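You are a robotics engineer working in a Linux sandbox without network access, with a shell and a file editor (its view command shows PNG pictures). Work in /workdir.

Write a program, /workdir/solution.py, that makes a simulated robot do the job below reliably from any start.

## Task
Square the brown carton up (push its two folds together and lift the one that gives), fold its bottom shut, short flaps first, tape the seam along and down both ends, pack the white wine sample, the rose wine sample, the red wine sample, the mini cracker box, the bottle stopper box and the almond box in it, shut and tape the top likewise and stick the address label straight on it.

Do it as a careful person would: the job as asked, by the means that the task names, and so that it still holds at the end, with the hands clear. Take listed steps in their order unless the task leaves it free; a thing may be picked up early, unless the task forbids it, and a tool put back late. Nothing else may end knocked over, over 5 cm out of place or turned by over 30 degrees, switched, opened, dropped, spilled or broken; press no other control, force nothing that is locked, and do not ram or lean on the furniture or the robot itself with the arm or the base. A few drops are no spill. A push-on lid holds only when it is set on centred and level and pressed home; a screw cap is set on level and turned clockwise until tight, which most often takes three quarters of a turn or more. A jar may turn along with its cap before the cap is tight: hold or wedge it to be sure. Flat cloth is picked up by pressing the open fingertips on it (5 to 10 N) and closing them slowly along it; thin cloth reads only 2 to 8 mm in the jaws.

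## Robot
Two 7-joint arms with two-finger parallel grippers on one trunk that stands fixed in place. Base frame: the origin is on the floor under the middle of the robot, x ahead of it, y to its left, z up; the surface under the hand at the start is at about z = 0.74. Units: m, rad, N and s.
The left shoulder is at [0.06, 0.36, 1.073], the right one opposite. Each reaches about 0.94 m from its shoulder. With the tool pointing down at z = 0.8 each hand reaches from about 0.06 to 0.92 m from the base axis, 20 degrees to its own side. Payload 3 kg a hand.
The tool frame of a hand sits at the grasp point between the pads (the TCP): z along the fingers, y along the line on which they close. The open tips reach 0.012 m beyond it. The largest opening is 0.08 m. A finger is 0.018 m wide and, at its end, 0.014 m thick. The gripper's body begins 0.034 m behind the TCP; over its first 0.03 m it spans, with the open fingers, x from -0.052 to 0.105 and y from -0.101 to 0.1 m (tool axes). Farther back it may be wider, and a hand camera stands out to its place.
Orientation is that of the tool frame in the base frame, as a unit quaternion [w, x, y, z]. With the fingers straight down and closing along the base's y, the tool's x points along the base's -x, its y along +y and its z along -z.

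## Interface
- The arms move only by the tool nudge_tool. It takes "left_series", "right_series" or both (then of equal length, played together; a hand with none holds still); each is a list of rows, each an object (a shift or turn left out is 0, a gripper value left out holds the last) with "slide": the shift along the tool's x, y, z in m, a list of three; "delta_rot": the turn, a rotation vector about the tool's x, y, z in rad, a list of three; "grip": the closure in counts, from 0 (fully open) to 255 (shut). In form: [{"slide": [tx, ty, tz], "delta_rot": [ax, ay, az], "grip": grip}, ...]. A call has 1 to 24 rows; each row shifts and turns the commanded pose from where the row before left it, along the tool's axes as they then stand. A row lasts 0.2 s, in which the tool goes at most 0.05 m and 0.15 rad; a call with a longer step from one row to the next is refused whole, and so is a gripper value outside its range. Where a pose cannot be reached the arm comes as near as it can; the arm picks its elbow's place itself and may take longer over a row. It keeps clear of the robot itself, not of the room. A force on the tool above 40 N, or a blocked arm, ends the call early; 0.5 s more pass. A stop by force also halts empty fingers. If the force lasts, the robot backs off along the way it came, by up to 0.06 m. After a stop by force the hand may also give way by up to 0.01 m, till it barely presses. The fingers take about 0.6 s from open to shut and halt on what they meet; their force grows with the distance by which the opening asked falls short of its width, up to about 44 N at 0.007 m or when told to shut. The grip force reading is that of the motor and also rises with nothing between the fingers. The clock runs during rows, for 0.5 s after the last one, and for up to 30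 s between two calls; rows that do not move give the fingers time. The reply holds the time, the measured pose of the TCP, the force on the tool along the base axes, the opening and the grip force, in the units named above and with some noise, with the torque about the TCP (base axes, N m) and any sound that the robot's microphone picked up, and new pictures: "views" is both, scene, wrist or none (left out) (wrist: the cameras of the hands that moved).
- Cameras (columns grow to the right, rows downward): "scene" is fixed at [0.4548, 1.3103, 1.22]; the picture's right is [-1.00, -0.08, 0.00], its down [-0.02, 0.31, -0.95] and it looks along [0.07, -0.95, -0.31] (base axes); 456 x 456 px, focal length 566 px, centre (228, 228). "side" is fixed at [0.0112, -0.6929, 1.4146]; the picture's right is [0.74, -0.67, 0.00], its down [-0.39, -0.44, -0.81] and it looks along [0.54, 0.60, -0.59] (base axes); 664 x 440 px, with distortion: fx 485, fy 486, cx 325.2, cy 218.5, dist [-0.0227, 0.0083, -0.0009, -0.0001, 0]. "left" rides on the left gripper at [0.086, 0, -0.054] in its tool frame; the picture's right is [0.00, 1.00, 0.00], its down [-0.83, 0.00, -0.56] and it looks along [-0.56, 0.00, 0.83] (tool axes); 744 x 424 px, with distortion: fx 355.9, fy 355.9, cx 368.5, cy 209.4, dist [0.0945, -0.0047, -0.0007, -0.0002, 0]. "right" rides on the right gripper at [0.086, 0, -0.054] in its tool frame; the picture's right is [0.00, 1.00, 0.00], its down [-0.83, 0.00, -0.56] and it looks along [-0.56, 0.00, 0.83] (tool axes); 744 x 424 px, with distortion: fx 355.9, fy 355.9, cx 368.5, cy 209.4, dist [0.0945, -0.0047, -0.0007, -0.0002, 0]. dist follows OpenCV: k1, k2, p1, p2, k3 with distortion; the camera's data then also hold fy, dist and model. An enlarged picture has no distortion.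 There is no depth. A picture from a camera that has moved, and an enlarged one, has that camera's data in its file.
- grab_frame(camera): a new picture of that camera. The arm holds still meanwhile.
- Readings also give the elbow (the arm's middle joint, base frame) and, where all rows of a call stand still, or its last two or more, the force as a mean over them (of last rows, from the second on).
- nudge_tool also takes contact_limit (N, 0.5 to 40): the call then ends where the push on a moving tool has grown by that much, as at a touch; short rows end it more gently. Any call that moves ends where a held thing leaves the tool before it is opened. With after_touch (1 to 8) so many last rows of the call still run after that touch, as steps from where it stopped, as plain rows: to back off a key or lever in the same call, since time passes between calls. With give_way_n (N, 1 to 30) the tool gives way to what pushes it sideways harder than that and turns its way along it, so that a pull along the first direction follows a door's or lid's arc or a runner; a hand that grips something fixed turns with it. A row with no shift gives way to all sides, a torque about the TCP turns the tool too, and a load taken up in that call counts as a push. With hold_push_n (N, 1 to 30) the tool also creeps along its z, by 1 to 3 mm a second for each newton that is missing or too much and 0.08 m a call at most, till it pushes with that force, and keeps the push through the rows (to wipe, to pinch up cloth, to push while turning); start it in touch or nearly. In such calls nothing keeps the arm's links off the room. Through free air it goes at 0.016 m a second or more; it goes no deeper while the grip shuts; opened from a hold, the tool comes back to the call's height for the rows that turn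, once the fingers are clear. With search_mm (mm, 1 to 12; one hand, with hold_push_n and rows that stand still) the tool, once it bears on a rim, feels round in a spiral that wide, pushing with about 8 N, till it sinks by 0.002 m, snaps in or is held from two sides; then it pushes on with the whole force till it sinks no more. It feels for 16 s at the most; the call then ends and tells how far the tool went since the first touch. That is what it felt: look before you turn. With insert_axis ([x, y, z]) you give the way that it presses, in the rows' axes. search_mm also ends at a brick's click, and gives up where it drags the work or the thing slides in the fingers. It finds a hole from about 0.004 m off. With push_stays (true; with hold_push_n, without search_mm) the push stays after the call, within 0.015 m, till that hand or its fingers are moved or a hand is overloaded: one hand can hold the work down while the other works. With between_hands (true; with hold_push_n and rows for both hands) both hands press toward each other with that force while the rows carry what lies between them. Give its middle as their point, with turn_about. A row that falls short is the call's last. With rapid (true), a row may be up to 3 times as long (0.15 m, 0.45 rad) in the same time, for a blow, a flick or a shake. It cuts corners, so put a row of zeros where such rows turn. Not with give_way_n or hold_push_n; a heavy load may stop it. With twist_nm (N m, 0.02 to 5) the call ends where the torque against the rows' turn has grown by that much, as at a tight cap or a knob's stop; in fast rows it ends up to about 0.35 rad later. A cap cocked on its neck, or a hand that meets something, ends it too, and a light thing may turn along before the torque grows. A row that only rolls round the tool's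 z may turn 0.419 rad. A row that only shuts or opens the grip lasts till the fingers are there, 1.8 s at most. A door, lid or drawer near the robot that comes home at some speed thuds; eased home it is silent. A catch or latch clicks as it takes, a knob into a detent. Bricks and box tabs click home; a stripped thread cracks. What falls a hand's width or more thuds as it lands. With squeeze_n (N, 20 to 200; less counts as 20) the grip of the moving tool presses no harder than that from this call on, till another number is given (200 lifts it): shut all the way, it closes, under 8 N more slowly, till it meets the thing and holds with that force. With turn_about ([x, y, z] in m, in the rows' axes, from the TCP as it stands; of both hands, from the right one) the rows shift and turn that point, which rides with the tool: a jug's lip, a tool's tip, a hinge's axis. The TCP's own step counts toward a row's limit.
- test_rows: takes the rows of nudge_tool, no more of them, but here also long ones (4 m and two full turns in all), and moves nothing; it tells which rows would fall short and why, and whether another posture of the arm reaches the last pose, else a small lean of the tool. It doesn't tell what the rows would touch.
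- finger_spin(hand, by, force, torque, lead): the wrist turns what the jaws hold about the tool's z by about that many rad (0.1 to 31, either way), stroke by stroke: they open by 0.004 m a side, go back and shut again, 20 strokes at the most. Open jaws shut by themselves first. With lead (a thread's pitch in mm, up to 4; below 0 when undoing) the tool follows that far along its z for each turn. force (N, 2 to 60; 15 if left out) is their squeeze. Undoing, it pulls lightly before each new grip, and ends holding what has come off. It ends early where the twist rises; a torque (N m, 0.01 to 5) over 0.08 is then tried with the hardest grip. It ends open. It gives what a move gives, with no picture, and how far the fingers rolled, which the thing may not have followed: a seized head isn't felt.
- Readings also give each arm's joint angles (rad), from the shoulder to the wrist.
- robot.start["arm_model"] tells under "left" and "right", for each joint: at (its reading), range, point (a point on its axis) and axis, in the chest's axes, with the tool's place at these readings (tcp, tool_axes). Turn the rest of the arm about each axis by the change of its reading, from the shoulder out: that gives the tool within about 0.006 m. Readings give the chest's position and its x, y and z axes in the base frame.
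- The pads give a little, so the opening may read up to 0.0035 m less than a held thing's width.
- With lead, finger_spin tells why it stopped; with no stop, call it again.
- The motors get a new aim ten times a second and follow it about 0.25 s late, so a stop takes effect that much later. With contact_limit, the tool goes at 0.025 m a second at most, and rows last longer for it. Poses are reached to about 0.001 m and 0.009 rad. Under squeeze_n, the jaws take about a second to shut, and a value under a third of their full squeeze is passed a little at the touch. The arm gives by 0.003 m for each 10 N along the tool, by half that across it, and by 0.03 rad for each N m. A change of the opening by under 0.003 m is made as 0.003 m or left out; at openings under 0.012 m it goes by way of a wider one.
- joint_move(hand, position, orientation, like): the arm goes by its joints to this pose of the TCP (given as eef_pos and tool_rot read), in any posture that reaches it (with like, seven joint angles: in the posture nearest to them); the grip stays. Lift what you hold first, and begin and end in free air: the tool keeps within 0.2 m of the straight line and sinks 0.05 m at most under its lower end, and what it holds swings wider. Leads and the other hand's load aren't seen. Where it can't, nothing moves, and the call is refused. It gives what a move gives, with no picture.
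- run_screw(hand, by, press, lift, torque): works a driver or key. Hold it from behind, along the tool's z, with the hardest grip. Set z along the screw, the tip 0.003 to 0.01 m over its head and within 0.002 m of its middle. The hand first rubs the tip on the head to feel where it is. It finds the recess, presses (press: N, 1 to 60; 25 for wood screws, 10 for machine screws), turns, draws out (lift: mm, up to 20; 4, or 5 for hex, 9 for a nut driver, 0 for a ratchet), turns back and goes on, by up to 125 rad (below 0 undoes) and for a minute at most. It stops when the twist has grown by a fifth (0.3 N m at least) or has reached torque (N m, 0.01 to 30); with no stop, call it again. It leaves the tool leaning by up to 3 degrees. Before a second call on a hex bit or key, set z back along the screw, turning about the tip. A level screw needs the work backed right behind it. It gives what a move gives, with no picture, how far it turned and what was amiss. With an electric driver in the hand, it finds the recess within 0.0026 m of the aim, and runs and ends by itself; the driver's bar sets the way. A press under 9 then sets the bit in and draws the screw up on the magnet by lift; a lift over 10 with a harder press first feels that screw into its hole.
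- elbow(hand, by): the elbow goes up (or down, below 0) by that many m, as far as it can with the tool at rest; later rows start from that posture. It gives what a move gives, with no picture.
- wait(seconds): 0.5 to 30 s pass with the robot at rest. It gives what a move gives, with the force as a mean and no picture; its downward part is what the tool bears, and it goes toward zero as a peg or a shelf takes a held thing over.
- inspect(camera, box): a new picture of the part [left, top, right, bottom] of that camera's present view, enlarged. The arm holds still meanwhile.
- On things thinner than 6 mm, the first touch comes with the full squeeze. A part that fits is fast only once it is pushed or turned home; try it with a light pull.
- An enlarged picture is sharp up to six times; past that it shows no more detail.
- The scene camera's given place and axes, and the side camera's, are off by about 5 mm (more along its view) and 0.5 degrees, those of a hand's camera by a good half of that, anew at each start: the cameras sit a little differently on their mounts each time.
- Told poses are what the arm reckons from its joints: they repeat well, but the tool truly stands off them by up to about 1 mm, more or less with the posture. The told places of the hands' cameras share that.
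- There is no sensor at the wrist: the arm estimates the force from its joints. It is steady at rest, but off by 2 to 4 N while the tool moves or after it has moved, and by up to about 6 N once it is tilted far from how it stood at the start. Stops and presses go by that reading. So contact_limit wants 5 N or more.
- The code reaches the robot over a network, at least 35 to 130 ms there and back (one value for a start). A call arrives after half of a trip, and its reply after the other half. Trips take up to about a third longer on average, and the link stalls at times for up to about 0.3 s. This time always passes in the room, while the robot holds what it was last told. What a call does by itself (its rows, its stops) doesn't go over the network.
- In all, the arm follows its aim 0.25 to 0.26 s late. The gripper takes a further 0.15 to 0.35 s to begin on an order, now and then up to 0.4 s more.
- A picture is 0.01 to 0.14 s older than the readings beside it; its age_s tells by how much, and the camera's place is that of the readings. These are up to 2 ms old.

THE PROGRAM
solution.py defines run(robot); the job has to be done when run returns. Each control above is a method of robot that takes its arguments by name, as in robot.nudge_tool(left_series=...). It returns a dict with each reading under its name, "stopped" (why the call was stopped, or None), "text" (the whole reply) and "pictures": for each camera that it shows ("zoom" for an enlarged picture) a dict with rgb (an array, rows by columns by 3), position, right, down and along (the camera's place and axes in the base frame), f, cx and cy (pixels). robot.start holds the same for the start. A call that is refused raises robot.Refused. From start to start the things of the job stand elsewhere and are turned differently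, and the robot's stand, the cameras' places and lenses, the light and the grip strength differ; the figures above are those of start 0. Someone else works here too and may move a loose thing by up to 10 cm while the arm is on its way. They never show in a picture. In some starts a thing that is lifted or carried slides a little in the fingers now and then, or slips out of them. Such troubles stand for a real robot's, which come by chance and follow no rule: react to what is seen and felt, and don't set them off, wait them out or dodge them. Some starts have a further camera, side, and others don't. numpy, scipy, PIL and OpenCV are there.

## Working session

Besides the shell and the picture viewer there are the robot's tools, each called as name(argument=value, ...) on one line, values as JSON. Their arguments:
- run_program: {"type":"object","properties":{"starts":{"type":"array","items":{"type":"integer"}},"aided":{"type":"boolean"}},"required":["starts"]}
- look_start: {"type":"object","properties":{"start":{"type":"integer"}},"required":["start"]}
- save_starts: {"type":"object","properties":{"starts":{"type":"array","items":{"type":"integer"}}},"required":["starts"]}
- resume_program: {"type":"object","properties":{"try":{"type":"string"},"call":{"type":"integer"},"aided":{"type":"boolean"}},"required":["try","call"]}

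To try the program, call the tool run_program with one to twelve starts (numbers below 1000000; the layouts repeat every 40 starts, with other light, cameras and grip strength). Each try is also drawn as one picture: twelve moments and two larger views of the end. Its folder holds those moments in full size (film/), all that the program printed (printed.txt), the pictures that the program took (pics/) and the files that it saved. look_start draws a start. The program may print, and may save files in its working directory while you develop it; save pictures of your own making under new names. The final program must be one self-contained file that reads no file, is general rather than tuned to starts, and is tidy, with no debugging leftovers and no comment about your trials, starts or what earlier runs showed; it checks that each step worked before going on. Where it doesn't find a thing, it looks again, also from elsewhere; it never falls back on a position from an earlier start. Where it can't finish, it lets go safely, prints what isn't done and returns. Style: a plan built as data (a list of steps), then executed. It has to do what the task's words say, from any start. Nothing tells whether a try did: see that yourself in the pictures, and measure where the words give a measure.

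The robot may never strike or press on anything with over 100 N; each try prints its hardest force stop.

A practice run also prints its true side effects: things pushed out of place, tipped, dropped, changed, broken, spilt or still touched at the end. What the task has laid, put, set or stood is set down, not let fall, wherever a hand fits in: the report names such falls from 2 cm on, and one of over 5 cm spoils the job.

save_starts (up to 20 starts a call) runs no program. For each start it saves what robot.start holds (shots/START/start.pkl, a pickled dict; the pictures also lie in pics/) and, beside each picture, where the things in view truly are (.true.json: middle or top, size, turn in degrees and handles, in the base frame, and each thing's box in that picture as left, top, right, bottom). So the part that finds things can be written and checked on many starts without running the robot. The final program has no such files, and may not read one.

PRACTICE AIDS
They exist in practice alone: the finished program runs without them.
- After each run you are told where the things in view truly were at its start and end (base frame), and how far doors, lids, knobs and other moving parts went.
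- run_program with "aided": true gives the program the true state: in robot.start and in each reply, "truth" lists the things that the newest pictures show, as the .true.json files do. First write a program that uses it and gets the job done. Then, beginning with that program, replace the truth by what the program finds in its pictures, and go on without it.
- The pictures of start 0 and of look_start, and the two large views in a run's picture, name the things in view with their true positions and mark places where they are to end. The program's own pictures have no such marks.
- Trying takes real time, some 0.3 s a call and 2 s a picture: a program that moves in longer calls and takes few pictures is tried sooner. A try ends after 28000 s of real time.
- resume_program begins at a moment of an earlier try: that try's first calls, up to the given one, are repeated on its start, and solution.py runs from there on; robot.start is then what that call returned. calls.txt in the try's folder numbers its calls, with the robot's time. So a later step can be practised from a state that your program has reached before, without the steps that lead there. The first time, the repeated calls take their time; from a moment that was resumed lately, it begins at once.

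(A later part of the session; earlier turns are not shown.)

View /workdir/view/a.png

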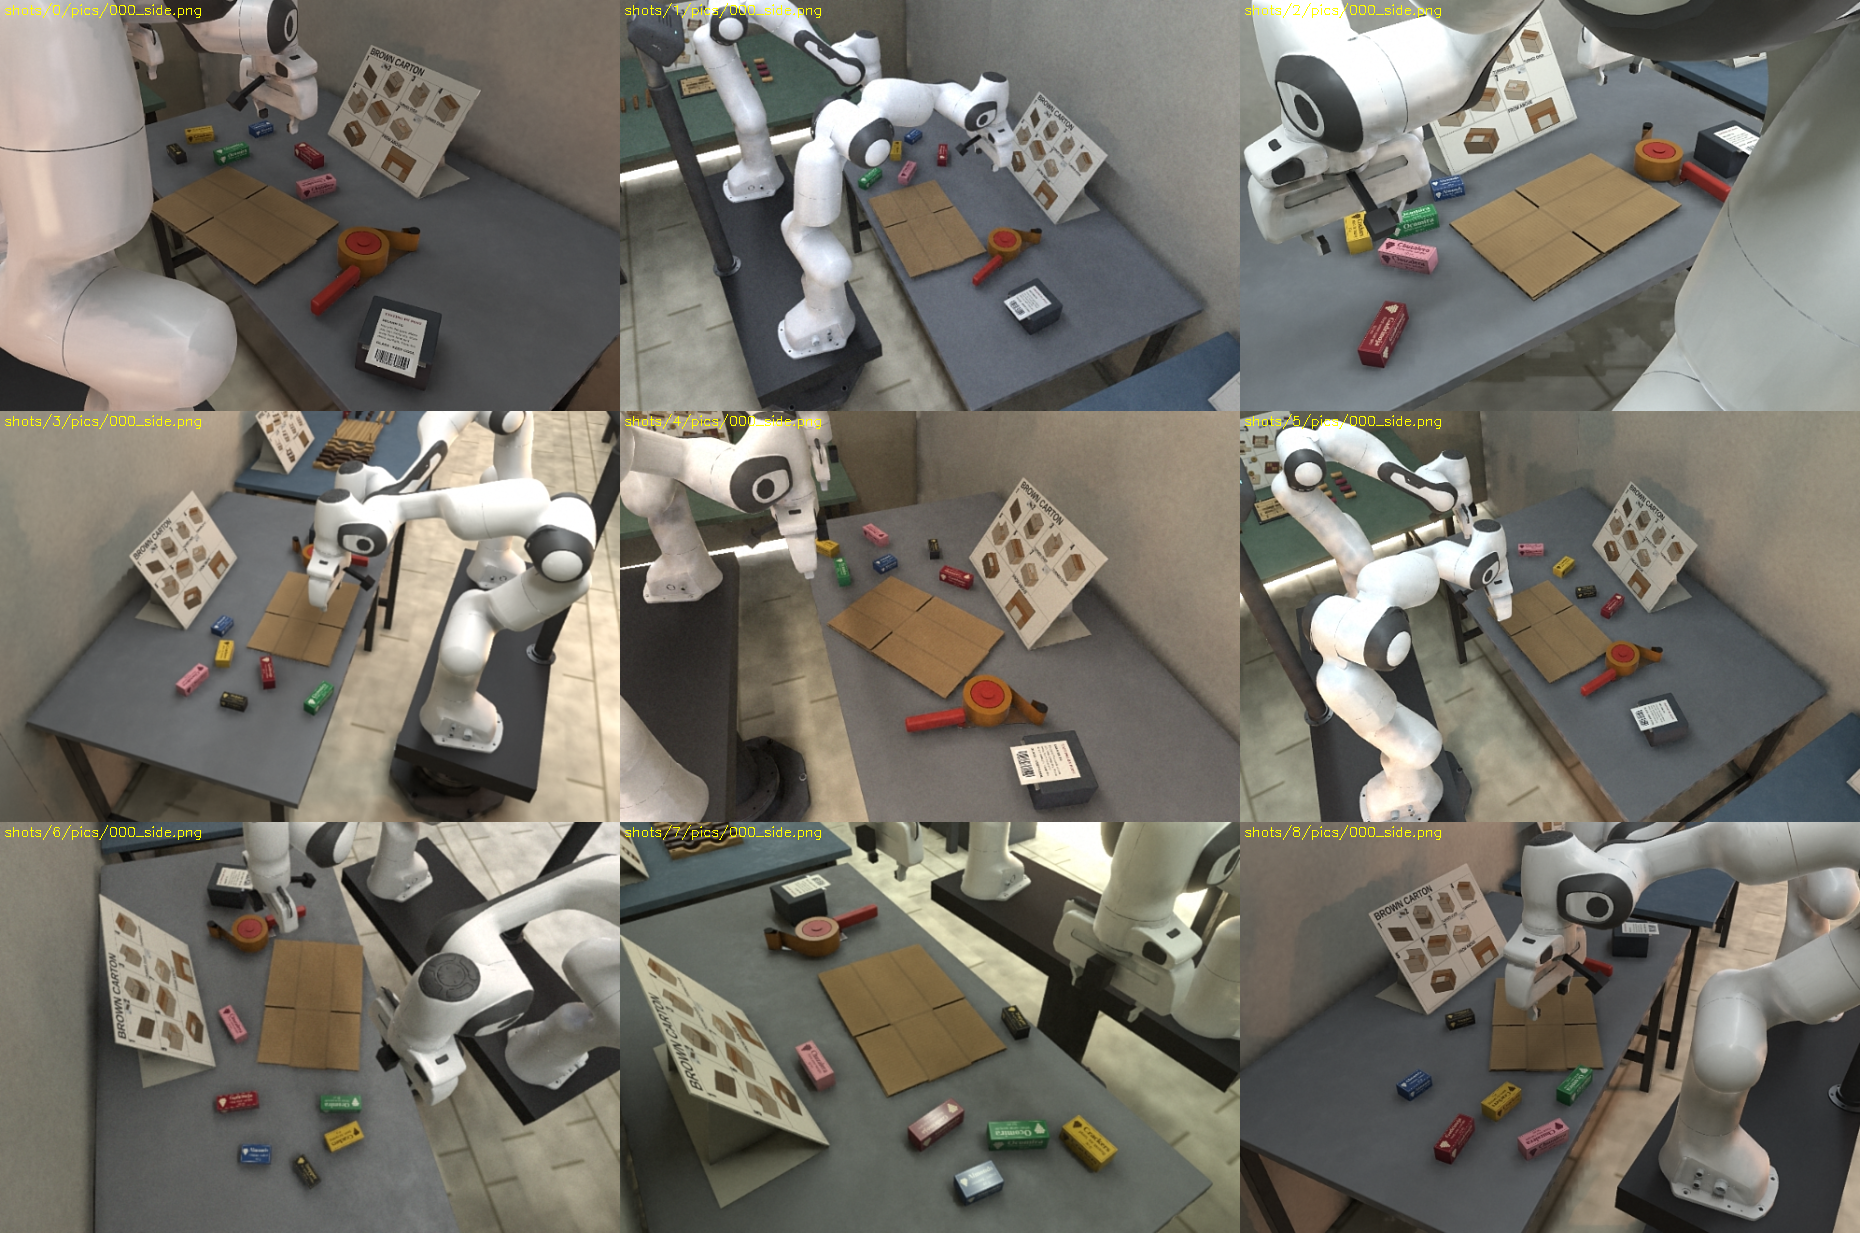

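```bash
cd /workdir; cat > tools/summ.py <<'EOF'
import json,glob,pickle,numpy as np
for s in range(30):
    T={}
    for f in glob.glob(f'shots/{s}/pics/*.true.json'):
        for t in json.load(open(f))['things']: T[t['name']]=t
    st=pickle.load(open(f'shots/{s}/start.pkl','rb'))
    c=T['brown carton'];l=T['address label']
    print(s,'cart',c['centre'],c['size'],c['yaw'],'in',T['brown carton inside']['size'],'lab',l['centre'],l['size'],l['yaw'],'L',st['left_eef_pos'],'R',st['right_eef_pos'],list(st['pictures']), st['chest position'], st['arm_model']['left']['point'][0])
    print('    ',[(n.split()[0],T[n]['centre'][:2],T[n]['yaw']) for n in T if 'box' in n or 'sample' in n])
    print('    ',[(n.split()[0],T[n]['size']) for n in T if 'box' in n or 'sample' in n] if s<4 else '')
EOF
python3 tools/summ.py
```

```text
0 cart [0.475, 0.146, 0.742] [0.24, 0.101, 0.004] -84.0 in [0.228, 0.158] lab [0.428, -0.456, 0.815] [0.076, 0.114, 0.0] -63.0 L [0.4691, 0.4263, 1.0196] R [0.5394, -0.0294, 1.0165] ['scene', 'right', 'left', 'side'] [0.0001, -0.0003, 1.0729] [0.06, 0.36, 0.0]
     [('white', [0.635, 0.31], -8.0), ('rose', [0.698, 0.016], 163.0), ('red', [0.795, 0.149], -98.0), ('mini', [0.629, 0.478], -26.0), ('bottle', [0.515, 0.422], 83.0), ('almond', [0.8, 0.382], 174.0)]
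     [('white', [0.1, 0.036, 0.036]), ('rose', [0.1, 0.036, 0.036]), ('red', [0.1, 0.036, 0.036]), ('mini', [0.085, 0.042, 0.034]), ('bottle', [0.072, 0.032, 0.032]), ('almond', [0.068, 0.042, 0.03])]
1 cart [0.494, -0.044, 0.742] [0.24, 0.101, 0.004] -94.0 in [0.228, 0.158] lab [0.578, -0.606, 0.815] [0.076, 0.114, 0.0] -87.0 L [0.4929, 0.3029, 0.9817] R [0.6509, -0.2326, 1.0544] ['scene', 'right', 'left', 'side'] [-0.0, -0.0, 1.073] [0.06, 0.36, 0.0]
     [('white', [0.416, 0.172], 27.0), ('rose', [0.555, 0.137], 42.0), ('red', [0.727, 0.171], 58.0), ('mini', [0.575, 0.282], -118.0), ('bottle', [0.49, 0.395], 162.0), ('almond', [0.68, 0.338], 25.0)]
     [('white', [0.1, 0.036, 0.036]), ('rose', [0.1, 0.036, 0.036]), ('red', [0.1, 0.036, 0.036]), ('mini', [0.085, 0.042, 0.034]), ('bottle', [0.072, 0.032, 0.032]), ('almond', [0.068, 0.042, 0.03])]
2 cart [0.613, 0.074, 0.742] [0.24, 0.101, 0.004] -88.0 in [0.228, 0.158] lab [0.508, -0.448, 0.815] [0.076, 0.114, 0.0] -98.0 L [0.5123, 0.4264, 0.9982] R [0.664, -0.1793, 0.9961] ['scene', 'right', 'left', 'side'] [-0.0, -0.0002, 1.073] [0.06, 0.36, 0.0]
     [('white', [0.78, 0.258], -103.0), ('rose', [0.692, 0.31], -144.0), ('red', [0.553, 0.422], 131.0), ('mini', [0.817, 0.355], 162.0), ('bottle', [0.897, 0.231], -149.0), ('almond', [0.844, 0.14], -107.0)]
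     [('white', [0.1, 0.036, 0.036]), ('rose', [0.1, 0.036, 0.036]), ('red', [0.1, 0.036, 0.036]), ('mini', [0.085, 0.042, 0.034]), ('bottle', [0.072, 0.032, 0.032]), ('almond', [0.068, 0.042, 0.03])]
3 cart [0.574, 0.198, 0.742] [0.24, 0.101, 0.004] -85.0 in [0.228, 0.158] lab [0.654, -0.342, 0.815] [0.076, 0.114, 0.0] -85.0 L [0.4079, 0.3716, 1.084] R [0.4843, 0.0252, 0.978] ['scene', 'right', 'left', 'side'] [-0.0001, -0.0002, 1.0728] [0.06, 0.36, 0.0]
     [('white', [0.407, 0.44], -103.0), ('rose', [0.773, 0.521], 79.0), ('red', [0.584, 0.409], 122.0), ('mini', [0.739, 0.39], 109.0), ('bottle', [0.624, 0.545], -175.0), ('almond', [0.81, 0.28], -96.0)]
     [('white', [0.1, 0.036, 0.036]), ('rose', [0.1, 0.036, 0.036]), ('red', [0.1, 0.036, 0.036]), ('mini', [0.085, 0.042, 0.034]), ('bottle', [0.072, 0.032, 0.032]), ('almond', [0.068, 0.042, 0.03])]
4 cart [0.595, 0.039, 0.742] [0.24, 0.101, 0.004] -55.0 in [0.228, 0.158] lab [0.767, -0.508, 0.815] [0.076, 0.114, 0.0] -99.0 L [0.483, 0.35, 1.0255] R [0.4062, -0.0598, 1.0508] ['scene', 'right', 'left', 'side'] [0.0001, -0.0001, 1.0731] [0.06, 0.36, 0.0]
     [('white', [0.492, 0.26], -90.0), ('rose', [0.635, 0.429], 115.0), ('red', [0.823, 0.133], 133.0), ('mini', [0.46, 0.408], -49.0), ('bottle', [0.803, 0.298], -101.0), ('almond', [0.631, 0.265], 24.0)]
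     
5 cart [0.606, 0.149, 0.742] [0.24, 0.101, 0.004] -78.0 in [0.228, 0.158] lab [0.757, -0.42, 0.815] [0.076, 0.114, 0.0] -95.0 L [0.4375, 0.4064, 0.9948] R [0.4071, -0.0538, 1.0561] ['scene', 'right', 'left', 'side'] [-0.0001, -0.0, 1.073] [0.06, 0.36, 0.0]
     [('white', [0.471, 0.411], -72.0), ('rose', [0.709, 0.468], -19.0), ('red', [0.872, 0.068], -150.0), ('mini', [0.793, 0.328], 31.0), ('bottle', [0.814, 0.17], -12.0), ('almond', [0.584, 0.495], 56.0)]
     
6 cart [0.545, 0.004, 0.742] [0.24, 0.101, 0.004] -122.0 in [0.228, 0.158] lab [0.528, -0.539, 0.815] [0.076, 0.114, 0.0] -127.0 L [0.5049, 0.2705, 1.0437] R [0.5418, -0.2073, 0.9846] ['scene', 'right', 'left', 'side'] [0.0, -0.0001, 1.0728] [0.06, 0.36, 0.0]
     [('white', [0.583, 0.234], -27.0), ('rose', [0.735, -0.094], 94.0), ('red', [0.808, 0.113], 161.0), ('mini', [0.616, 0.308], -4.0), ('bottle', [0.731, 0.337], 98.0), ('almond', [0.82, 0.248], 151.0)]
     
7 cart [0.593, 0.024, 0.742] [0.24, 0.101, 0.004] -100.0 in [0.228, 0.158] lab [0.539, -0.576, 0.815] [0.076, 0.114, 0.0] -90.0 L [0.4818, 0.3274, 1.0007] R [0.5449, -0.1563, 1.0389] ['scene', 'right', 'left', 'side'] [-0.0001, -0.0002, 1.0731] [0.06, 0.36, 0.0]
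     [('white', [0.623, 0.329], -35.0), ('rose', [0.821, -0.024], 86.0), ('red', [0.719, 0.226], 1.0), ('mini', [0.539, 0.413], 88.0), ('bottle', [0.423, 0.128], 70.0), ('almond', [0.734, 0.352], 167.0)]
     
8 cart [0.523, 0.191, 0.742] [0.24, 0.101, 0.004] -55.0 in [0.228, 0.158] lab [0.537, -0.383, 0.815] [0.076, 0.114, 0.0] -62.0 L [0.3567, 0.4332, 1.0596] R [0.5344, 0.0125, 1.0089] ['scene', 'right', 'left', 'side'] [-0.0, 0.0, 1.0731] [0.06, 0.36, 0.0]
     [('white', [0.365, 0.31], 90.0), ('rose', [0.336, 0.483], 66.0), ('red', [0.486, 0.579], -79.0), ('mini', [0.472, 0.442], 86.0), ('bottle', [0.749, 0.255], -120.0), ('almond', [0.67, 0.506], -95.0)]
     
9 cart [0.528, 0.136, 0.742] [0.24, 0.101, 0.004] 7.0 in [0.228, 0.158] lab [0.758, -0.317, 0.815] [0.076, 0.114, 0.0] -82.0 L [0.395, 0.5038, 1.0743] R [0.4837, -0.0378, 1.0068] ['scene', 'right', 'left', 'side'] [-0.0002, 0.0, 1.0729] [0.06, 0.36, 0.0]
     [('white', [0.4, 0.369], -16.0), ('rose', [0.321, 0.309], -77.0), ('red', [0.682, 0.426], 26.0), ('mini', [0.432, 0.499], 139.0), ('bottle', [0.525, 0.414], -51.0), ('almond', [0.625, 0.523], -81.0)]
     
10 cart [0.6, 0.193, 0.742] [0.24, 0.101, 0.004] -102.0 in [0.228, 0.158] lab [0.45, -0.366, 0.815] [0.076, 0.114, 0.0] -101.0 L [0.3717, 0.3943, 1.0767] R [0.4821, -0.0476, 1.0092] ['scene', 'right', 'left', 'side'] [-0.0, 0.0001, 1.0729] [0.06, 0.36, 0.0]
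     [('white', [0.585, 0.413], 132.0), ('rose', [0.789, 0.319], -13.0), ('red', [0.835, 0.215], 99.0), ('mini', [0.615, 0.526], -178.0), ('bottle', [0.717, 0.44], -85.0), ('almond', [0.839, 0.38], -177.0)]
     
11 cart [0.68, 0.092, 0.742] [0.24, 0.101, 0.004] -111.0 in [0.228, 0.158] lab [0.658, -0.504, 0.815] [0.076, 0.114, 0.0] -89.0 L [0.4785, 0.4076, 1.0416] R [0.6269, -0.1475, 1.0845] ['scene', 'right', 'left', 'side'] [-0.0, -0.0, 1.0731] [0.06, 0.36, 0.0]
     [('white', [0.463, 0.151], -158.0), ('rose', [0.464, 0.298], -112.0), ('red', [0.756, 0.307], 147.0), ('mini', [0.665, 0.452], 59.0), ('bottle', [0.589, 0.305], -42.0), ('almond', [0.491, 0.49], 89.0)]
     
12 cart [0.576, -0.108, 0.742] [0.24, 0.101, 0.004] 36.0 in [0.228, 0.158] lab [0.599, -0.545, 0.815] [0.076, 0.114, 0.0] -54.0 L [0.5, 0.2991, 1.0118] R [0.5475, -0.2517, 1.0366] ['scene', 'right', 'left', 'side'] [0.0001, -0.0, 1.073] [0.06, 0.36, 0.0]
     [('white', [0.45, 0.222], 32.0), ('rose', [0.638, 0.168], 15.0), ('red', [0.487, 0.447], -178.0), ('mini', [0.471, 0.326], 137.0), ('bottle', [0.475, 0.136], -169.0), ('almond', [0.582, 0.255], -163.0)]
     
13 cart [0.49, 0.014, 0.742] [0.24, 0.101, 0.004] -101.0 in [0.228, 0.158] lab [0.511, -0.567, 0.815] [0.076, 0.114, 0.0] -114.0 L [0.4746, 0.2817, 1.0585] R [0.6014, -0.1111, 1.0371] ['scene', 'right', 'left', 'side'] [0.0001, -0.0001, 1.0731] [0.06, 0.36, 0.0]
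     [('white', [0.622, 0.412], -76.0), ('rose', [0.551, 0.209], -167.0), ('red', [0.763, 0.368], 32.0), ('mini', [0.514, 0.341], -121.0), ('bottle', [0.831, 0.04], -132.0), ('almond', [0.712, 0.182], -64.0)]
     
14 cart [0.612, 0.277, 0.742] [0.24, 0.101, 0.004] 4.0 in [0.228, 0.158] lab [0.723, -0.249, 0.815] [0.076, 0.114, 0.0] -77.0 L [0.3423, 0.5063, 1.0784] R [0.5488, 0.0308, 1.0255] ['scene', 'right', 'left', 'side'] [-0.0, 0.0001, 1.0729] [0.06, 0.36, 0.0]
     [('white', [0.696, 0.67], -122.0), ('rose', [0.512, 0.684], 1.0), ('red', [0.778, 0.524], 143.0), ('mini', [0.621, 0.503], -152.0), ('bottle', [0.572, 0.609], 177.0), ('almond', [0.472, 0.48], -46.0)]
     
15 cart [0.613, 0.117, 0.742] [0.24, 0.101, 0.004] -82.0 in [0.228, 0.158] lab [0.727, -0.417, 0.815] [0.076, 0.114, 0.0] -82.0 L [0.4485, 0.4086, 1.0792] R [0.4835, -0.0429, 1.0002] ['scene', 'right', 'left', 'side'] [-0.0, -0.0, 1.0731] [0.06, 0.36, 0.0]
     [('white', [0.49, 0.296], 11.0), ('rose', [0.807, 0.249], 35.0), ('red', [0.683, 0.446], -13.0), ('mini', [0.595, 0.316], -96.0), ('bottle', [0.794, 0.415], -1.0), ('almond', [0.461, 0.364], -24.0)]
     
16 cart [0.501, 0.098, 0.742] [0.24, 0.101, 0.004] -88.0 in [0.228, 0.158] lab [0.552, -0.445, 0.815] [0.076, 0.114, 0.0] -88.0 L [0.4333, 0.3401, 0.9914] R [0.5932, 0.0059, 1.0309] ['scene', 'right', 'left', 'side'] [0.0002, -0.0001, 1.073] [0.06, 0.36, 0.0]
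     [('white', [0.402, 0.272], -129.0), ('rose', [0.474, 0.468], -44.0), ('red', [0.742, 0.32], -12.0), ('mini', [0.34, 0.404], -63.0), ('bottle', [0.481, 0.262], 91.0), ('almond', [0.669, 0.414], -38.0)]
     
17 cart [0.586, 0.125, 0.742] [0.24, 0.101, 0.004] -85.0 in [0.228, 0.158] lab [0.666, -0.416, 0.815] [0.076, 0.114, 0.0] -85.0 L [0.5371, 0.3927, 1.0859] R [0.609, -0.1264, 1.0499] ['scene', 'right', 'left', 'side'] [0.0, 0.0, 1.0729] [0.06, 0.36, 0.0]
     [('white', [0.475, 0.311], 8.0), ('rose', [0.778, 0.334], 144.0), ('red', [0.786, 0.188], 31.0), ('mini', [0.574, 0.312], 73.0), ('bottle', [0.674, 0.443], 146.0), ('almond', [0.558, 0.47], 27.0)]
     
18 cart [0.561, 0.073, 0.742] [0.24, 0.101, 0.004] -80.0 in [0.228, 0.158] lab [0.658, -0.566, 0.815] [0.076, 0.114, 0.0] -108.0 L [0.5777, 0.2914, 0.988] R [0.6796, -0.1405, 1.0114] ['scene', 'right', 'left', 'side'] [-0.0001, 0.0, 1.0731] [0.06, 0.36, 0.0]
     [('white', [0.515, 0.255], 168.0), ('rose', [0.797, 0.03], -12.0), ('red', [0.754, 0.193], -116.0), ('mini', [0.545, 0.393], 21.0), ('bottle', [0.789, 0.359], -11.0), ('almond', [0.855, 0.271], -54.0)]
     
19 cart [0.577, 0.131, 0.742] [0.24, 0.101, 0.004] -87.0 in [0.228, 0.158] lab [0.606, -0.435, 0.815] [0.076, 0.114, 0.0] -114.0 L [0.3738, 0.4079, 1.0803] R [0.4064, -0.0582, 1.0589] ['scene', 'right', 'left', 'side'] [-0.0001, 0.0001, 1.0729] [0.06, 0.36, 0.0]
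     [('white', [0.433, 0.336], -139.0), ('rose', [0.567, 0.331], 28.0), ('red', [0.656, 0.547], -166.0), ('mini', [0.462, 0.537], 100.0), ('bottle', [0.725, 0.36], -32.0), ('almond', [0.767, 0.228], -41.0)]
     
20 cart [0.623, -0.07, 0.742] [0.24, 0.101, 0.004] -134.0 in [0.228, 0.158] lab [0.513, -0.606, 0.815] [0.076, 0.114, 0.0] -90.0 L [0.5736, 0.328, 1.0638] R [0.6074, -0.2426, 1.0406] ['scene', 'right', 'left', 'side'] [-0.0001, 0.0, 1.0729] [0.06, 0.36, 0.0]
     [('white', [0.67, 0.315], 144.0), ('rose', [0.554, 0.299], -108.0), ('red', [0.888, 0.209], 13.0), ('mini', [0.763, 0.157], -61.0), ('bottle', [0.592, 0.165], -28.0), ('almond', [0.779, 0.278], 15.0)]
     
21 cart [0.604, 0.14, 0.742] [0.24, 0.101, 0.004] -77.0 in [0.228, 0.158] lab [0.681, -0.409, 0.815] [0.076, 0.114, 0.0] -90.0 L [0.475, 0.4653, 1.0352] R [0.6721, 0.0103, 0.9928] ['scene', 'right', 'left', 'side'] [-0.0001, 0.0, 1.073] [0.06, 0.36, 0.0]
     [('white', [0.575, 0.358], -30.0), ('rose', [0.721, 0.335], -23.0), ('red', [0.856, 0.233], -39.0), ('mini', [0.846, 0.516], -146.0), ('bottle', [0.537, 0.453], 19.0), ('almond', [0.691, 0.509], 139.0)]
     
22 cart [0.464, 0.164, 0.742] [0.24, 0.101, 0.004] -72.0 in [0.228, 0.158] lab [0.66, -0.342, 0.815] [0.076, 0.114, 0.0] -79.0 L [0.4364, 0.5107, 0.9787] R [0.485, 0.0101, 1.0708] ['scene', 'right', 'left', 'side'] [0.0001, -0.0001, 1.0729] [0.06, 0.36, 0.0]
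     [('white', [0.445, 0.414], -19.0), ('rose', [0.68, 0.177], -76.0), ('red', [0.694, 0.539], -42.0), ('mini', [0.46, 0.502], 16.0), ('bottle', [0.571, 0.591], -99.0), ('almond', [0.565, 0.39], 150.0)]
     
23 cart [0.469, 0.124, 0.742] [0.24, 0.101, 0.004] -75.0 in [0.228, 0.158] lab [0.563, -0.432, 0.815] [0.076, 0.114, 0.0] -61.0 L [0.3841, 0.4376, 1.0143] R [0.4841, -0.0426, 1.0273] ['scene', 'right', 'left', 'side'] [-0.0002, 0.0, 1.073] [0.06, 0.36, 0.0]
     [('white', [0.455, 0.308], 18.0), ('rose', [0.529, 0.456], 132.0), ('red', [0.729, 0.253], -144.0), ('mini', [0.382, 0.459], -34.0), ('bottle', [0.637, 0.439], 94.0), ('almond', [0.7, 0.35], -103.0)]
     
24 cart [0.501, 0.283, 0.742] [0.24, 0.101, 0.004] -71.0 in [0.228, 0.158] lab [0.573, -0.251, 0.815] [0.076, 0.114, 0.0] -96.0 L [0.3046, 0.4694, 1.0872] R [0.4759, 0.093, 1.053] ['scene', 'right', 'left', 'side'] [-0.0, -0.0001, 1.073] [0.06, 0.36, 0.0]
     [('white', [0.548, 0.573], -106.0), ('rose', [0.416, 0.652], -88.0), ('red', [0.719, 0.354], 94.0), ('mini', [0.654, 0.475], -171.0), ('bottle', [0.755, 0.5], 86.0), ('almond', [0.358, 0.516], -35.0)]
     
25 cart [0.607, -0.066, 0.742] [0.24, 0.101, 0.004] -97.0 in [0.228, 0.158] lab [0.576, -0.612, 0.815] [0.076, 0.114, 0.0] -97.0 L [0.5956, 0.2549, 1.016] R [0.5569, -0.2, 1.0471] ['scene', 'right', 'left', 'side'] [-0.0, 0.0001, 1.073] [0.06, 0.36, 0.0]
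     [('white', [0.54, 0.101], -17.0), ('rose', [0.849, 0.259], -9.0), ('red', [0.805, -0.175], 164.0), ('mini', [0.688, 0.286], -72.0), ('bottle', [0.76, 0.26], 82.0), ('almond', [0.839, 0.16], -3.0)]
     
26 cart [0.562, 0.106, 0.742] [0.24, 0.101, 0.004] -83.0 in [0.228, 0.158] lab [0.732, -0.449, 0.815] [0.076, 0.114, 0.0] -63.0 L [0.3966, 0.3694, 0.9969] R [0.5519, -0.1073, 1.0052] ['scene', 'right', 'left', 'side'] [-0.0, -0.0, 1.0728] [0.06, 0.36, 0.0]
     [('white', [0.537, 0.508], -75.0), ('rose', [0.773, 0.347], -88.0), ('red', [0.821, 0.036], -115.0), ('mini', [0.483, 0.377], -174.0), ('bottle', [0.599, 0.316], -96.0), ('almond', [0.674, 0.493], -118.0)]
     
27 cart [0.604, 0.0, 0.742] [0.24, 0.101, 0.004] -104.0 in [0.228, 0.158] lab [0.508, -0.538, 0.815] [0.076, 0.114, 0.0] -104.0 L [0.5776, 0.3124, 1.0491] R [0.5015, -0.1108, 1.0509] ['scene', 'right', 'left', 'side'] [0.0, -0.0001, 1.0731] [0.06, 0.36, 0.0]
     [('white', [0.601, 0.374], 34.0), ('rose', [0.642, 0.18], -119.0), ('red', [0.851, -0.031], -148.0), ('mini', [0.54, 0.281], 22.0), ('bottle', [0.734, 0.285], 115.0), ('almond', [0.789, 0.146], 14.0)]
     
28 cart [0.573, -0.004, 0.742] [0.24, 0.101, 0.004] -21.0 in [0.228, 0.158] lab [0.649, -0.495, 0.815] [0.076, 0.114, 0.0] -88.0 L [0.4206, 0.3181, 1.0582] R [0.6674, -0.1687, 0.9791] ['scene', 'right', 'left', 'side'] [-0.0, 0.0001, 1.073] [0.06, 0.36, 0.0]
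     [('white', [0.663, 0.487], -134.0), ('rose', [0.696, 0.252], 155.0), ('red', [0.757, 0.353], 122.0), ('mini', [0.556, 0.279], 60.0), ('bottle', [0.44, 0.164], -57.0), ('almond', [0.48, 0.442], -49.0)]
     
29 cart [0.566, 0.17, 0.742] [0.24, 0.101, 0.004] 25.0 in [0.228, 0.158] lab [0.753, -0.302, 0.815] [0.076, 0.114, 0.0] -104.0 L [0.4625, 0.4449, 1.029] R [0.4086, 0.0405, 1.0763] ['scene', 'right', 'left', 'side'] [0.0001, -0.0001, 1.0729] [0.06, 0.36, 0.0]
     [('white', [0.48, 0.389], 180.0), ('rose', [0.375, 0.556], 11.0), ('red', [0.635, 0.408], 7.0), ('mini', [0.41, 0.471], 6.0), ('bottle', [0.601, 0.518], -30.0), ('almond', [0.739, 0.479], 2.0)]
     
```

```bash
cd /workdir; mkdir -p dev; cat > dev/lib0.py <<'EOF'
import numpy as np, cv2, json, math
from scipy.spatial.transform import Rotation as Rot
def q2R(q): return Rot.from_quat([q[1],q[2],q[3],q[0]]).as_matrix()
def R2q(R):
    q=Rot.from_matrix(R).as_quat(); return [float(q[3]),float(q[0]),float(q[1]),float(q[2])]
def rv(v): return Rot.from_rotvec(np.asarray(v,float)).as_matrix()
def Rz(a): return rv([0,0,a])
DOWN=np.diag([-1.,1,-1])
def unit(v): v=np.asarray(v,float); return v/np.linalg.norm(v)
def frame(z,x):
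    z=unit(z); x=np.asarray(x,float); x=unit(x-z*(x@z)); return np.column_stack([x,np.cross(z,x),z])
class Bot:
    def __init__(s,robot):
        s.r=robot; s.last=robot.start; s.grip={'left':0,'right':0}
    def pose(s,h): return np.array(s.last[h+'_eef_pos']),q2R(s.last[h+'_tool_rot'])
    def rows(s,h,way,step=0.045,turn=0.14,n=None):
        p,R=s.pose(h); out=[]
        for (p1,R1) in way:
            p1=np.asarray(p1,float)
            w=Rot.from_matrix(R.T@R1).as_rotvec()
            k=n or max(1,int(math.ceil(max(np.linalg.norm(p1-p)/step,np.linalg.norm(w)/turn))))
            d=(p1-p)/k
            for i in range(k):
                out.append({'slide':(R.T@d).tolist(),'delta_rot':(w/k).tolist()}); R=R@rv(w/k)
            p=p1
        return out
    def go(s,h,p,R=None,step=0.045,turn=0.14,views='none',**kw):
        if R is None: R=s.pose(h)[1]
        for _ in range(6):
            rows=s.rows(h,[(p,R)],step,turn)
            fin=len(rows)<=24
            s.last=s.r.nudge_tool(**{h+'_series':rows[:24]},views=views if fin else 'none',**kw)
            if fin or s.last['stopped']: break
        pp,RR=s.pose(h)
        print('go',h,np.round(p,4),'err',np.round(pp-p,4),round(float(np.linalg.norm(Rot.from_matrix(RR.T@R).as_rotvec())),3),s.last['stopped'],s.last[h+'_contact_force'],s.last[h+'_joint angles'])
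        return s.last
    def setgrip(s,h,g,**kw):
        s.last=s.r.nudge_tool(**{h+'_series':[{'grip':g}]},**kw); return s.last
    def campose(s,cam,look,up):
        # tool pose that puts the wrist camera at cam, looking along look; 'up' is the picture's up
        a=unit(look); d=-np.asarray(up,float); d=unit(d-a*(d@a)); r=np.cross(d,a)
        C=np.column_stack([r,d,a]); Ct=np.column_stack([[0,1,0],unit([-0.827,0,-0.562]),unit([-0.562,0,0.827])])
        R=C@Ct.T
        return np.asarray(cam)-R@np.array([0.086,0,-0.054]),R
EOF
cat > dev/e1.py <<'EOF'
def run(robot):
    b=Bot(robot)
    r=robot.inspect(camera='side',box=[350,30,530,220]); print(r['text'])
    r=robot.inspect(camera='side',box=[320,220,470,350])
    r=robot.inspect(camera='side',box=[360,300,490,430])
    r=robot.inspect(camera='scene',box=[0,110,130,290])
    r=robot.inspect(camera='scene',box=[170,150,330,310])
    b.go('right',[0.55,-0.05,1.05],rv([0,-0.5,0])@DOWN,views='wrist'); print(b.last['text'])
    r=robot.inspect(camera='right',box=[150,0,600,424])
    b.go('right',[0.60,-0.25,1.0],DOWN,views='wrist')
    b.go('right',[0.45,-0.25,0.95],DOWN,views='wrist')
    b.go('right',[0.40,-0.45,0.98],DOWN,views='wrist')
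    b.go('right',[0.30,-0.45,0.90],rv([0,-0.6,0])@DOWN,views='wrist')
EOF
cat dev/lib0.py dev/e1.py > solution.py
```

```text
(no output)
```

run_program(starts=[0], aided=true)

```text
start 0: the program ran to its end; ended at 9 s after 11 calls; force stops 0; side effects: none; picture: runs/003_start0/film.png
truly, at the start (base frame, m): brown carton middle [0.475, 0.146, 0.742], turned -84.0 degrees; white wine sample middle [0.635, 0.31, 0.758], turned -8.0 degrees; brown carton inside top [0.431, 0.142, 0.828], turned -84.0 degrees; rose wine sample middle [0.698, 0.016, 0.758], turned 163.0 degrees; red wine sample middle [0.795, 0.149, 0.758], turned -98.0 degrees; mini cracker box middle [0.629, 0.478, 0.757], turned -26.0 degrees; bottle stopper box middle [0.515, 0.422, 0.756], turned 83.0 degrees; almond box middle [0.8, 0.382, 0.755], turned 174.0 degrees; address label middle [0.428, -0.456, 0.815], turned -63.0 degrees; brown carton back wall middle [0.492, -0.023, 0.752], turned to 178.0 degrees (shut 90.0, open 0.0); brown carton back top flap middle [0.585, -0.013, 0.752], turned to 0.0 degrees (shut 90.0, open 0.0); brown carton right top flap middle [0.585, -0.049, 0.745], turned to -0.0 degrees (shut 90.0, open 0.0); brown carton right wall middle [0.495, -0.058, 0.745], turned to 2.0 degrees (shut 90.0, open 0.0); brown carton back bottom flap middle [0.399, -0.032, 0.752], turned to 0.0 degrees (shut 90.0, open 0.0); brown carton right bottom flap middle [0.406, -0.066, 0.745], turned to -0.0 degrees (shut 90.0, open 0.0); brown carton front top flap middle [0.569, 0.156, 0.742], turned to 0.0 degrees (shut 90.0, open 0.0)
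truly, at the end (base frame, m): brown carton middle [0.475, 0.146, 0.742], turned -84.0 degrees; white wine sample middle [0.635, 0.31, 0.758], turned -8.0 degrees; brown carton inside top [0.431, 0.142, 0.828], turned -84.0 degrees; rose wine sample middle [0.698, 0.016, 0.758], turned 163.0 degrees; red wine sample middle [0.795, 0.149, 0.758], turned -98.0 degrees; mini cracker box middle [0.629, 0.478, 0.757], turned -26.0 degrees; bottle stopper box middle [0.515, 0.422, 0.756], turned 83.0 degrees; almond box middle [0.8, 0.382, 0.755], turned 174.0 degrees; address label middle [0.428, -0.456, 0.815], turned -63.0 degrees; label feeder middle [0.452, -0.445, 0.777], turned -63.0 degrees; red tape gun middle [0.553, -0.257, 0.769], turned 6.0 degrees; brown carton left wall middle [0.472, 0.181, 0.749], turned to 2.0 degrees (shut 90.0, open 0.0); brown carton left top flap middle [0.561, 0.19, 0.749], turned to 0.0 degrees (shut 90.0, open 0.0); brown carton left bottom flap middle [0.382, 0.173, 0.749], turned to 0.0 degrees (shut 90.0, open 0.0); brown carton front top flap middle [0.569, 0.156, 0.742], turned to 0.0 degrees (shut 90.0, open 0.0); brown carton front bottom flap middle [0.382, 0.137, 0.742], turned to 0.0 degrees (shut 90.0, open 0.0)
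truly, parts that move: brown carton back wall turns from 90 (shut) to 0 (open) degrees: 178 at the start, 178 to 178 on the way, 178 at the end; brown carton back top flap turns from 90 (shut) to 0 (open) degrees: 0 at the start, 0 to 0 on the way, 0 at the end; brown carton right top flap turns from 90 (shut) to 0 (open) degrees: -0 at the start, -0 to -0 on the way, -0 at the end; brown carton right wall turns from 90 (shut) to 0 (open) degrees: 2 at the start, 2 to 2 on the way, 2 at the end; brown carton back bottom flap turns from 90 (shut) to 0 (open) degrees: 0 at the start, 0 to 0 on the way, 0 at the end; brown carton right bottom flap turns from 90 (shut) to 0 (open) degrees: -0 at the start, -0 to -0 on the way, -0 at the end; brown carton front top flap turns from 90 (shut) to 0 (open) degrees: 0 at the start, 0 to 0 on the way, 0 at the end; brown carton left wall turns from 90 (shut) to 0 (open) degrees: 2 at the start, 2 to 2 on the way, 2 at the end
2.31 times; it has an f, cx and cy of its own
go right [ 0.55 -0.05  1.05] err [-0.0002  0.0001 -0.0005] 0.004 None [-1.6, 1.5, -1.3] [0.525, -0.028, 0.063, 2.292, -0.565, 0.518, 1.031]
clock: 2.1
left_eef_pos: [0.4692, 0.4263, 1.0195]
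left_tool_rot: [-0.001, 0.0, 1.0, 0.0]
left_contact_force: [-0.3, 1.9, -2.4]
left_torque: [-0.2, -0.06, -0.13]
left_grip_width: 0.0799
left_gripper_force: 0.2
left_joint angles: [-0.201, -0.337, 0.04, 2.573, 0.017, 0.908, -0.175]
left_elbow: [0.034, 0.3511, 1.3978]
right_eef_pos: [0.5498, -0.0499, 1.0495]
right_tool_rot: [0.249, -0.001, 0.969, 0.0]
right_contact_force: [-1.6, 1.5, -1.3]
right_torque: [0.07, -0.33, -0.05]
right_grip_width: 0.0799
right_gripper_force: 0.1
right_joint angles: [0.525, -0.028, 0.063, 2.292, -0.565, 0.518, 1.031]
right_elbow: [0.1211, -0.319, 1.3911]
right joints allow a turn about the tool's z of: [1.047, -4.538]
chest position: [0.0002, -0.0003, 1.0729]
chest axes: [[1.0, -0.0001, -0.0001], [0.0001, 1.0, 0.0], [0.0001, 0.0, 1.0]]
go right [ 0.6  -0.25  1.  ] err [-0.0003 -0.0001  0.0002] 0.008 None [0.9, 1.4, 1.5] [0.332, 0.091, -0.134, 2.149, 0.021, 0.908, 0.188]
go right [ 0.45 -0.25  0.95] err [-0.0006 -0.0013 -0.0007] 0.004 None [1.5, 0.8, 0.1] [0.353, -0.234, -0.084, 2.683, -0.031, 0.689, 0.291]
go right [ 0.4  -0.45  0.98] err [0.0005 0.0011 0.0007] 0.003 None [0.9, 2.2, -0.3] [0.093, -0.508, -0.374, 2.801, -0.241, 0.833, -0.075]
go right [ 0.3  -0.45  0.9 ] err [0.0587 0.0009 0.048 ] 0.351 None [0.1, 1.5, 0.5] [0.41, -0.976, -1.037, 3.033, -1.084, 0.799, 0.361]
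```

```bash
cd /workdir; ls -R runs/003_start0; cat runs/003_start0/calls.txt; cat runs/003_start0/printed.txt | head -40; python3 tools/sheet.py view/a.png 3 620 runs/003_start0/pics/*.png
```

```text
runs/003_start0:
calls.txt
film
film.png
pics
printed.txt
solution.py

runs/003_start0/film:
00_0s.png
01_0s.png
02_0s.png
03_5s.png
04_5s.png
05_5s.png
06_5s.png
07_5s.png
08_5s.png
09_9s.png
10_9s.png
11_9s.png

runs/003_start0/pics:
000_left.json
000_left.png
000_right.json
000_right.png
000_scene.json
000_scene.png
000_side.json
000_side.png
001_zoom.json
001_zoom.png
002_zoom.json
002_zoom.png
003_zoom.json
003_zoom.png
004_zoom.json
004_zoom.png
005_zoom.json
005_zoom.png
006_right.json
006_right.png
007_zoom.json
007_zoom.png
008_right.json
008_right.png
009_right.json
009_right.png
011_right.json
011_right.png
012_right.json
012_right.png
1 0.1 s inspect
2 0.3 s inspect
3 0.4 s inspect
4 0.6 s inspect
5 0.7 s inspect
6 2.1 s nudge_tool
7 2.3 s inspect
8 4.0 s nudge_tool
9 5.4 s nudge_tool
10 7.1 s nudge_tool
11 8.8 s nudge_tool
2.31 times; it has an f, cx and cy of its own
go right [ 0.55 -0.05  1.05] err [-0.0002  0.0001 -0.0005] 0.004 None [-1.6, 1.5, -1.3] [0.525, -0.028, 0.063, 2.292, -0.565, 0.518, 1.031]
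clock: 2.1
left_eef_pos: [0.4692, 0.4263, 1.0195]
left_tool_rot: [-0.001, 0.0, 1.0, 0.0]
left_contact_force: [-0.3, 1.9, -2.4]
left_torque: [-0.2, -0.06, -0.13]
left_grip_width: 0.0799
left_gripper_force: 0.2
left_joint angles: [-0.201, -0.337, 0.04, 2.573, 0.017, 0.908, -0.175]
left_elbow: [0.034, 0.3511, 1.3978]
right_eef_pos: [0.5498, -0.0499, 1.0495]
right_tool_rot: [0.249, -0.001, 0.969, 0.0]
right_contact_force: [-1.6, 1.5, -1.3]
right_torque: [0.07, -0.33, -0.05]
right_grip_width: 0.0799
right_gripper_force: 0.1
right_joint angles: [0.525, -0.028, 0.063, 2.292, -0.565, 0.518, 1.031]
right_elbow: [0.1211, -0.319, 1.3911]
right joints allow a turn about the tool's z of: [1.047, -4.538]
chest position: [0.0002, -0.0003, 1.0729]
chest axes: [[1.0, -0.0001, -0.0001], [0.0001, 1.0, 0.0], [0.0001, 0.0, 1.0]]
go right [ 0.6  -0.25  1.  ] err [-0.0003 -0.0001  0.0002] 0.008 None [0.9, 1.4, 1.5] [0.332, 0.091, -0.134, 2.149, 0.021, 0.908, 0.188]
go right [ 0.45 -0.25  0.95] err [-0.0006 -0.0013 -0.0007] 0.004 None [1.5, 0.8, 0.1] [0.353, -0.234, -0.084, 2.683, -0.031, 0.689, 0.291]
go right [ 0.4  -0.45  0.98] err [0.0005 0.0011 0.0007] 0.003 None [0.9, 2.2, -0.3] [0.093, -0.508, -0.374, 2.801, -0.241, 0.833, -0.075]
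go right [ 0.3  -0.45  0.9 ] err [0.0587 0.0009 0.048 ] 0.351 None [0.1, 1.5, 0.5] [0.41, -0.976, -1.037, 3.033, -1.084, 0.799, 0.361]
```

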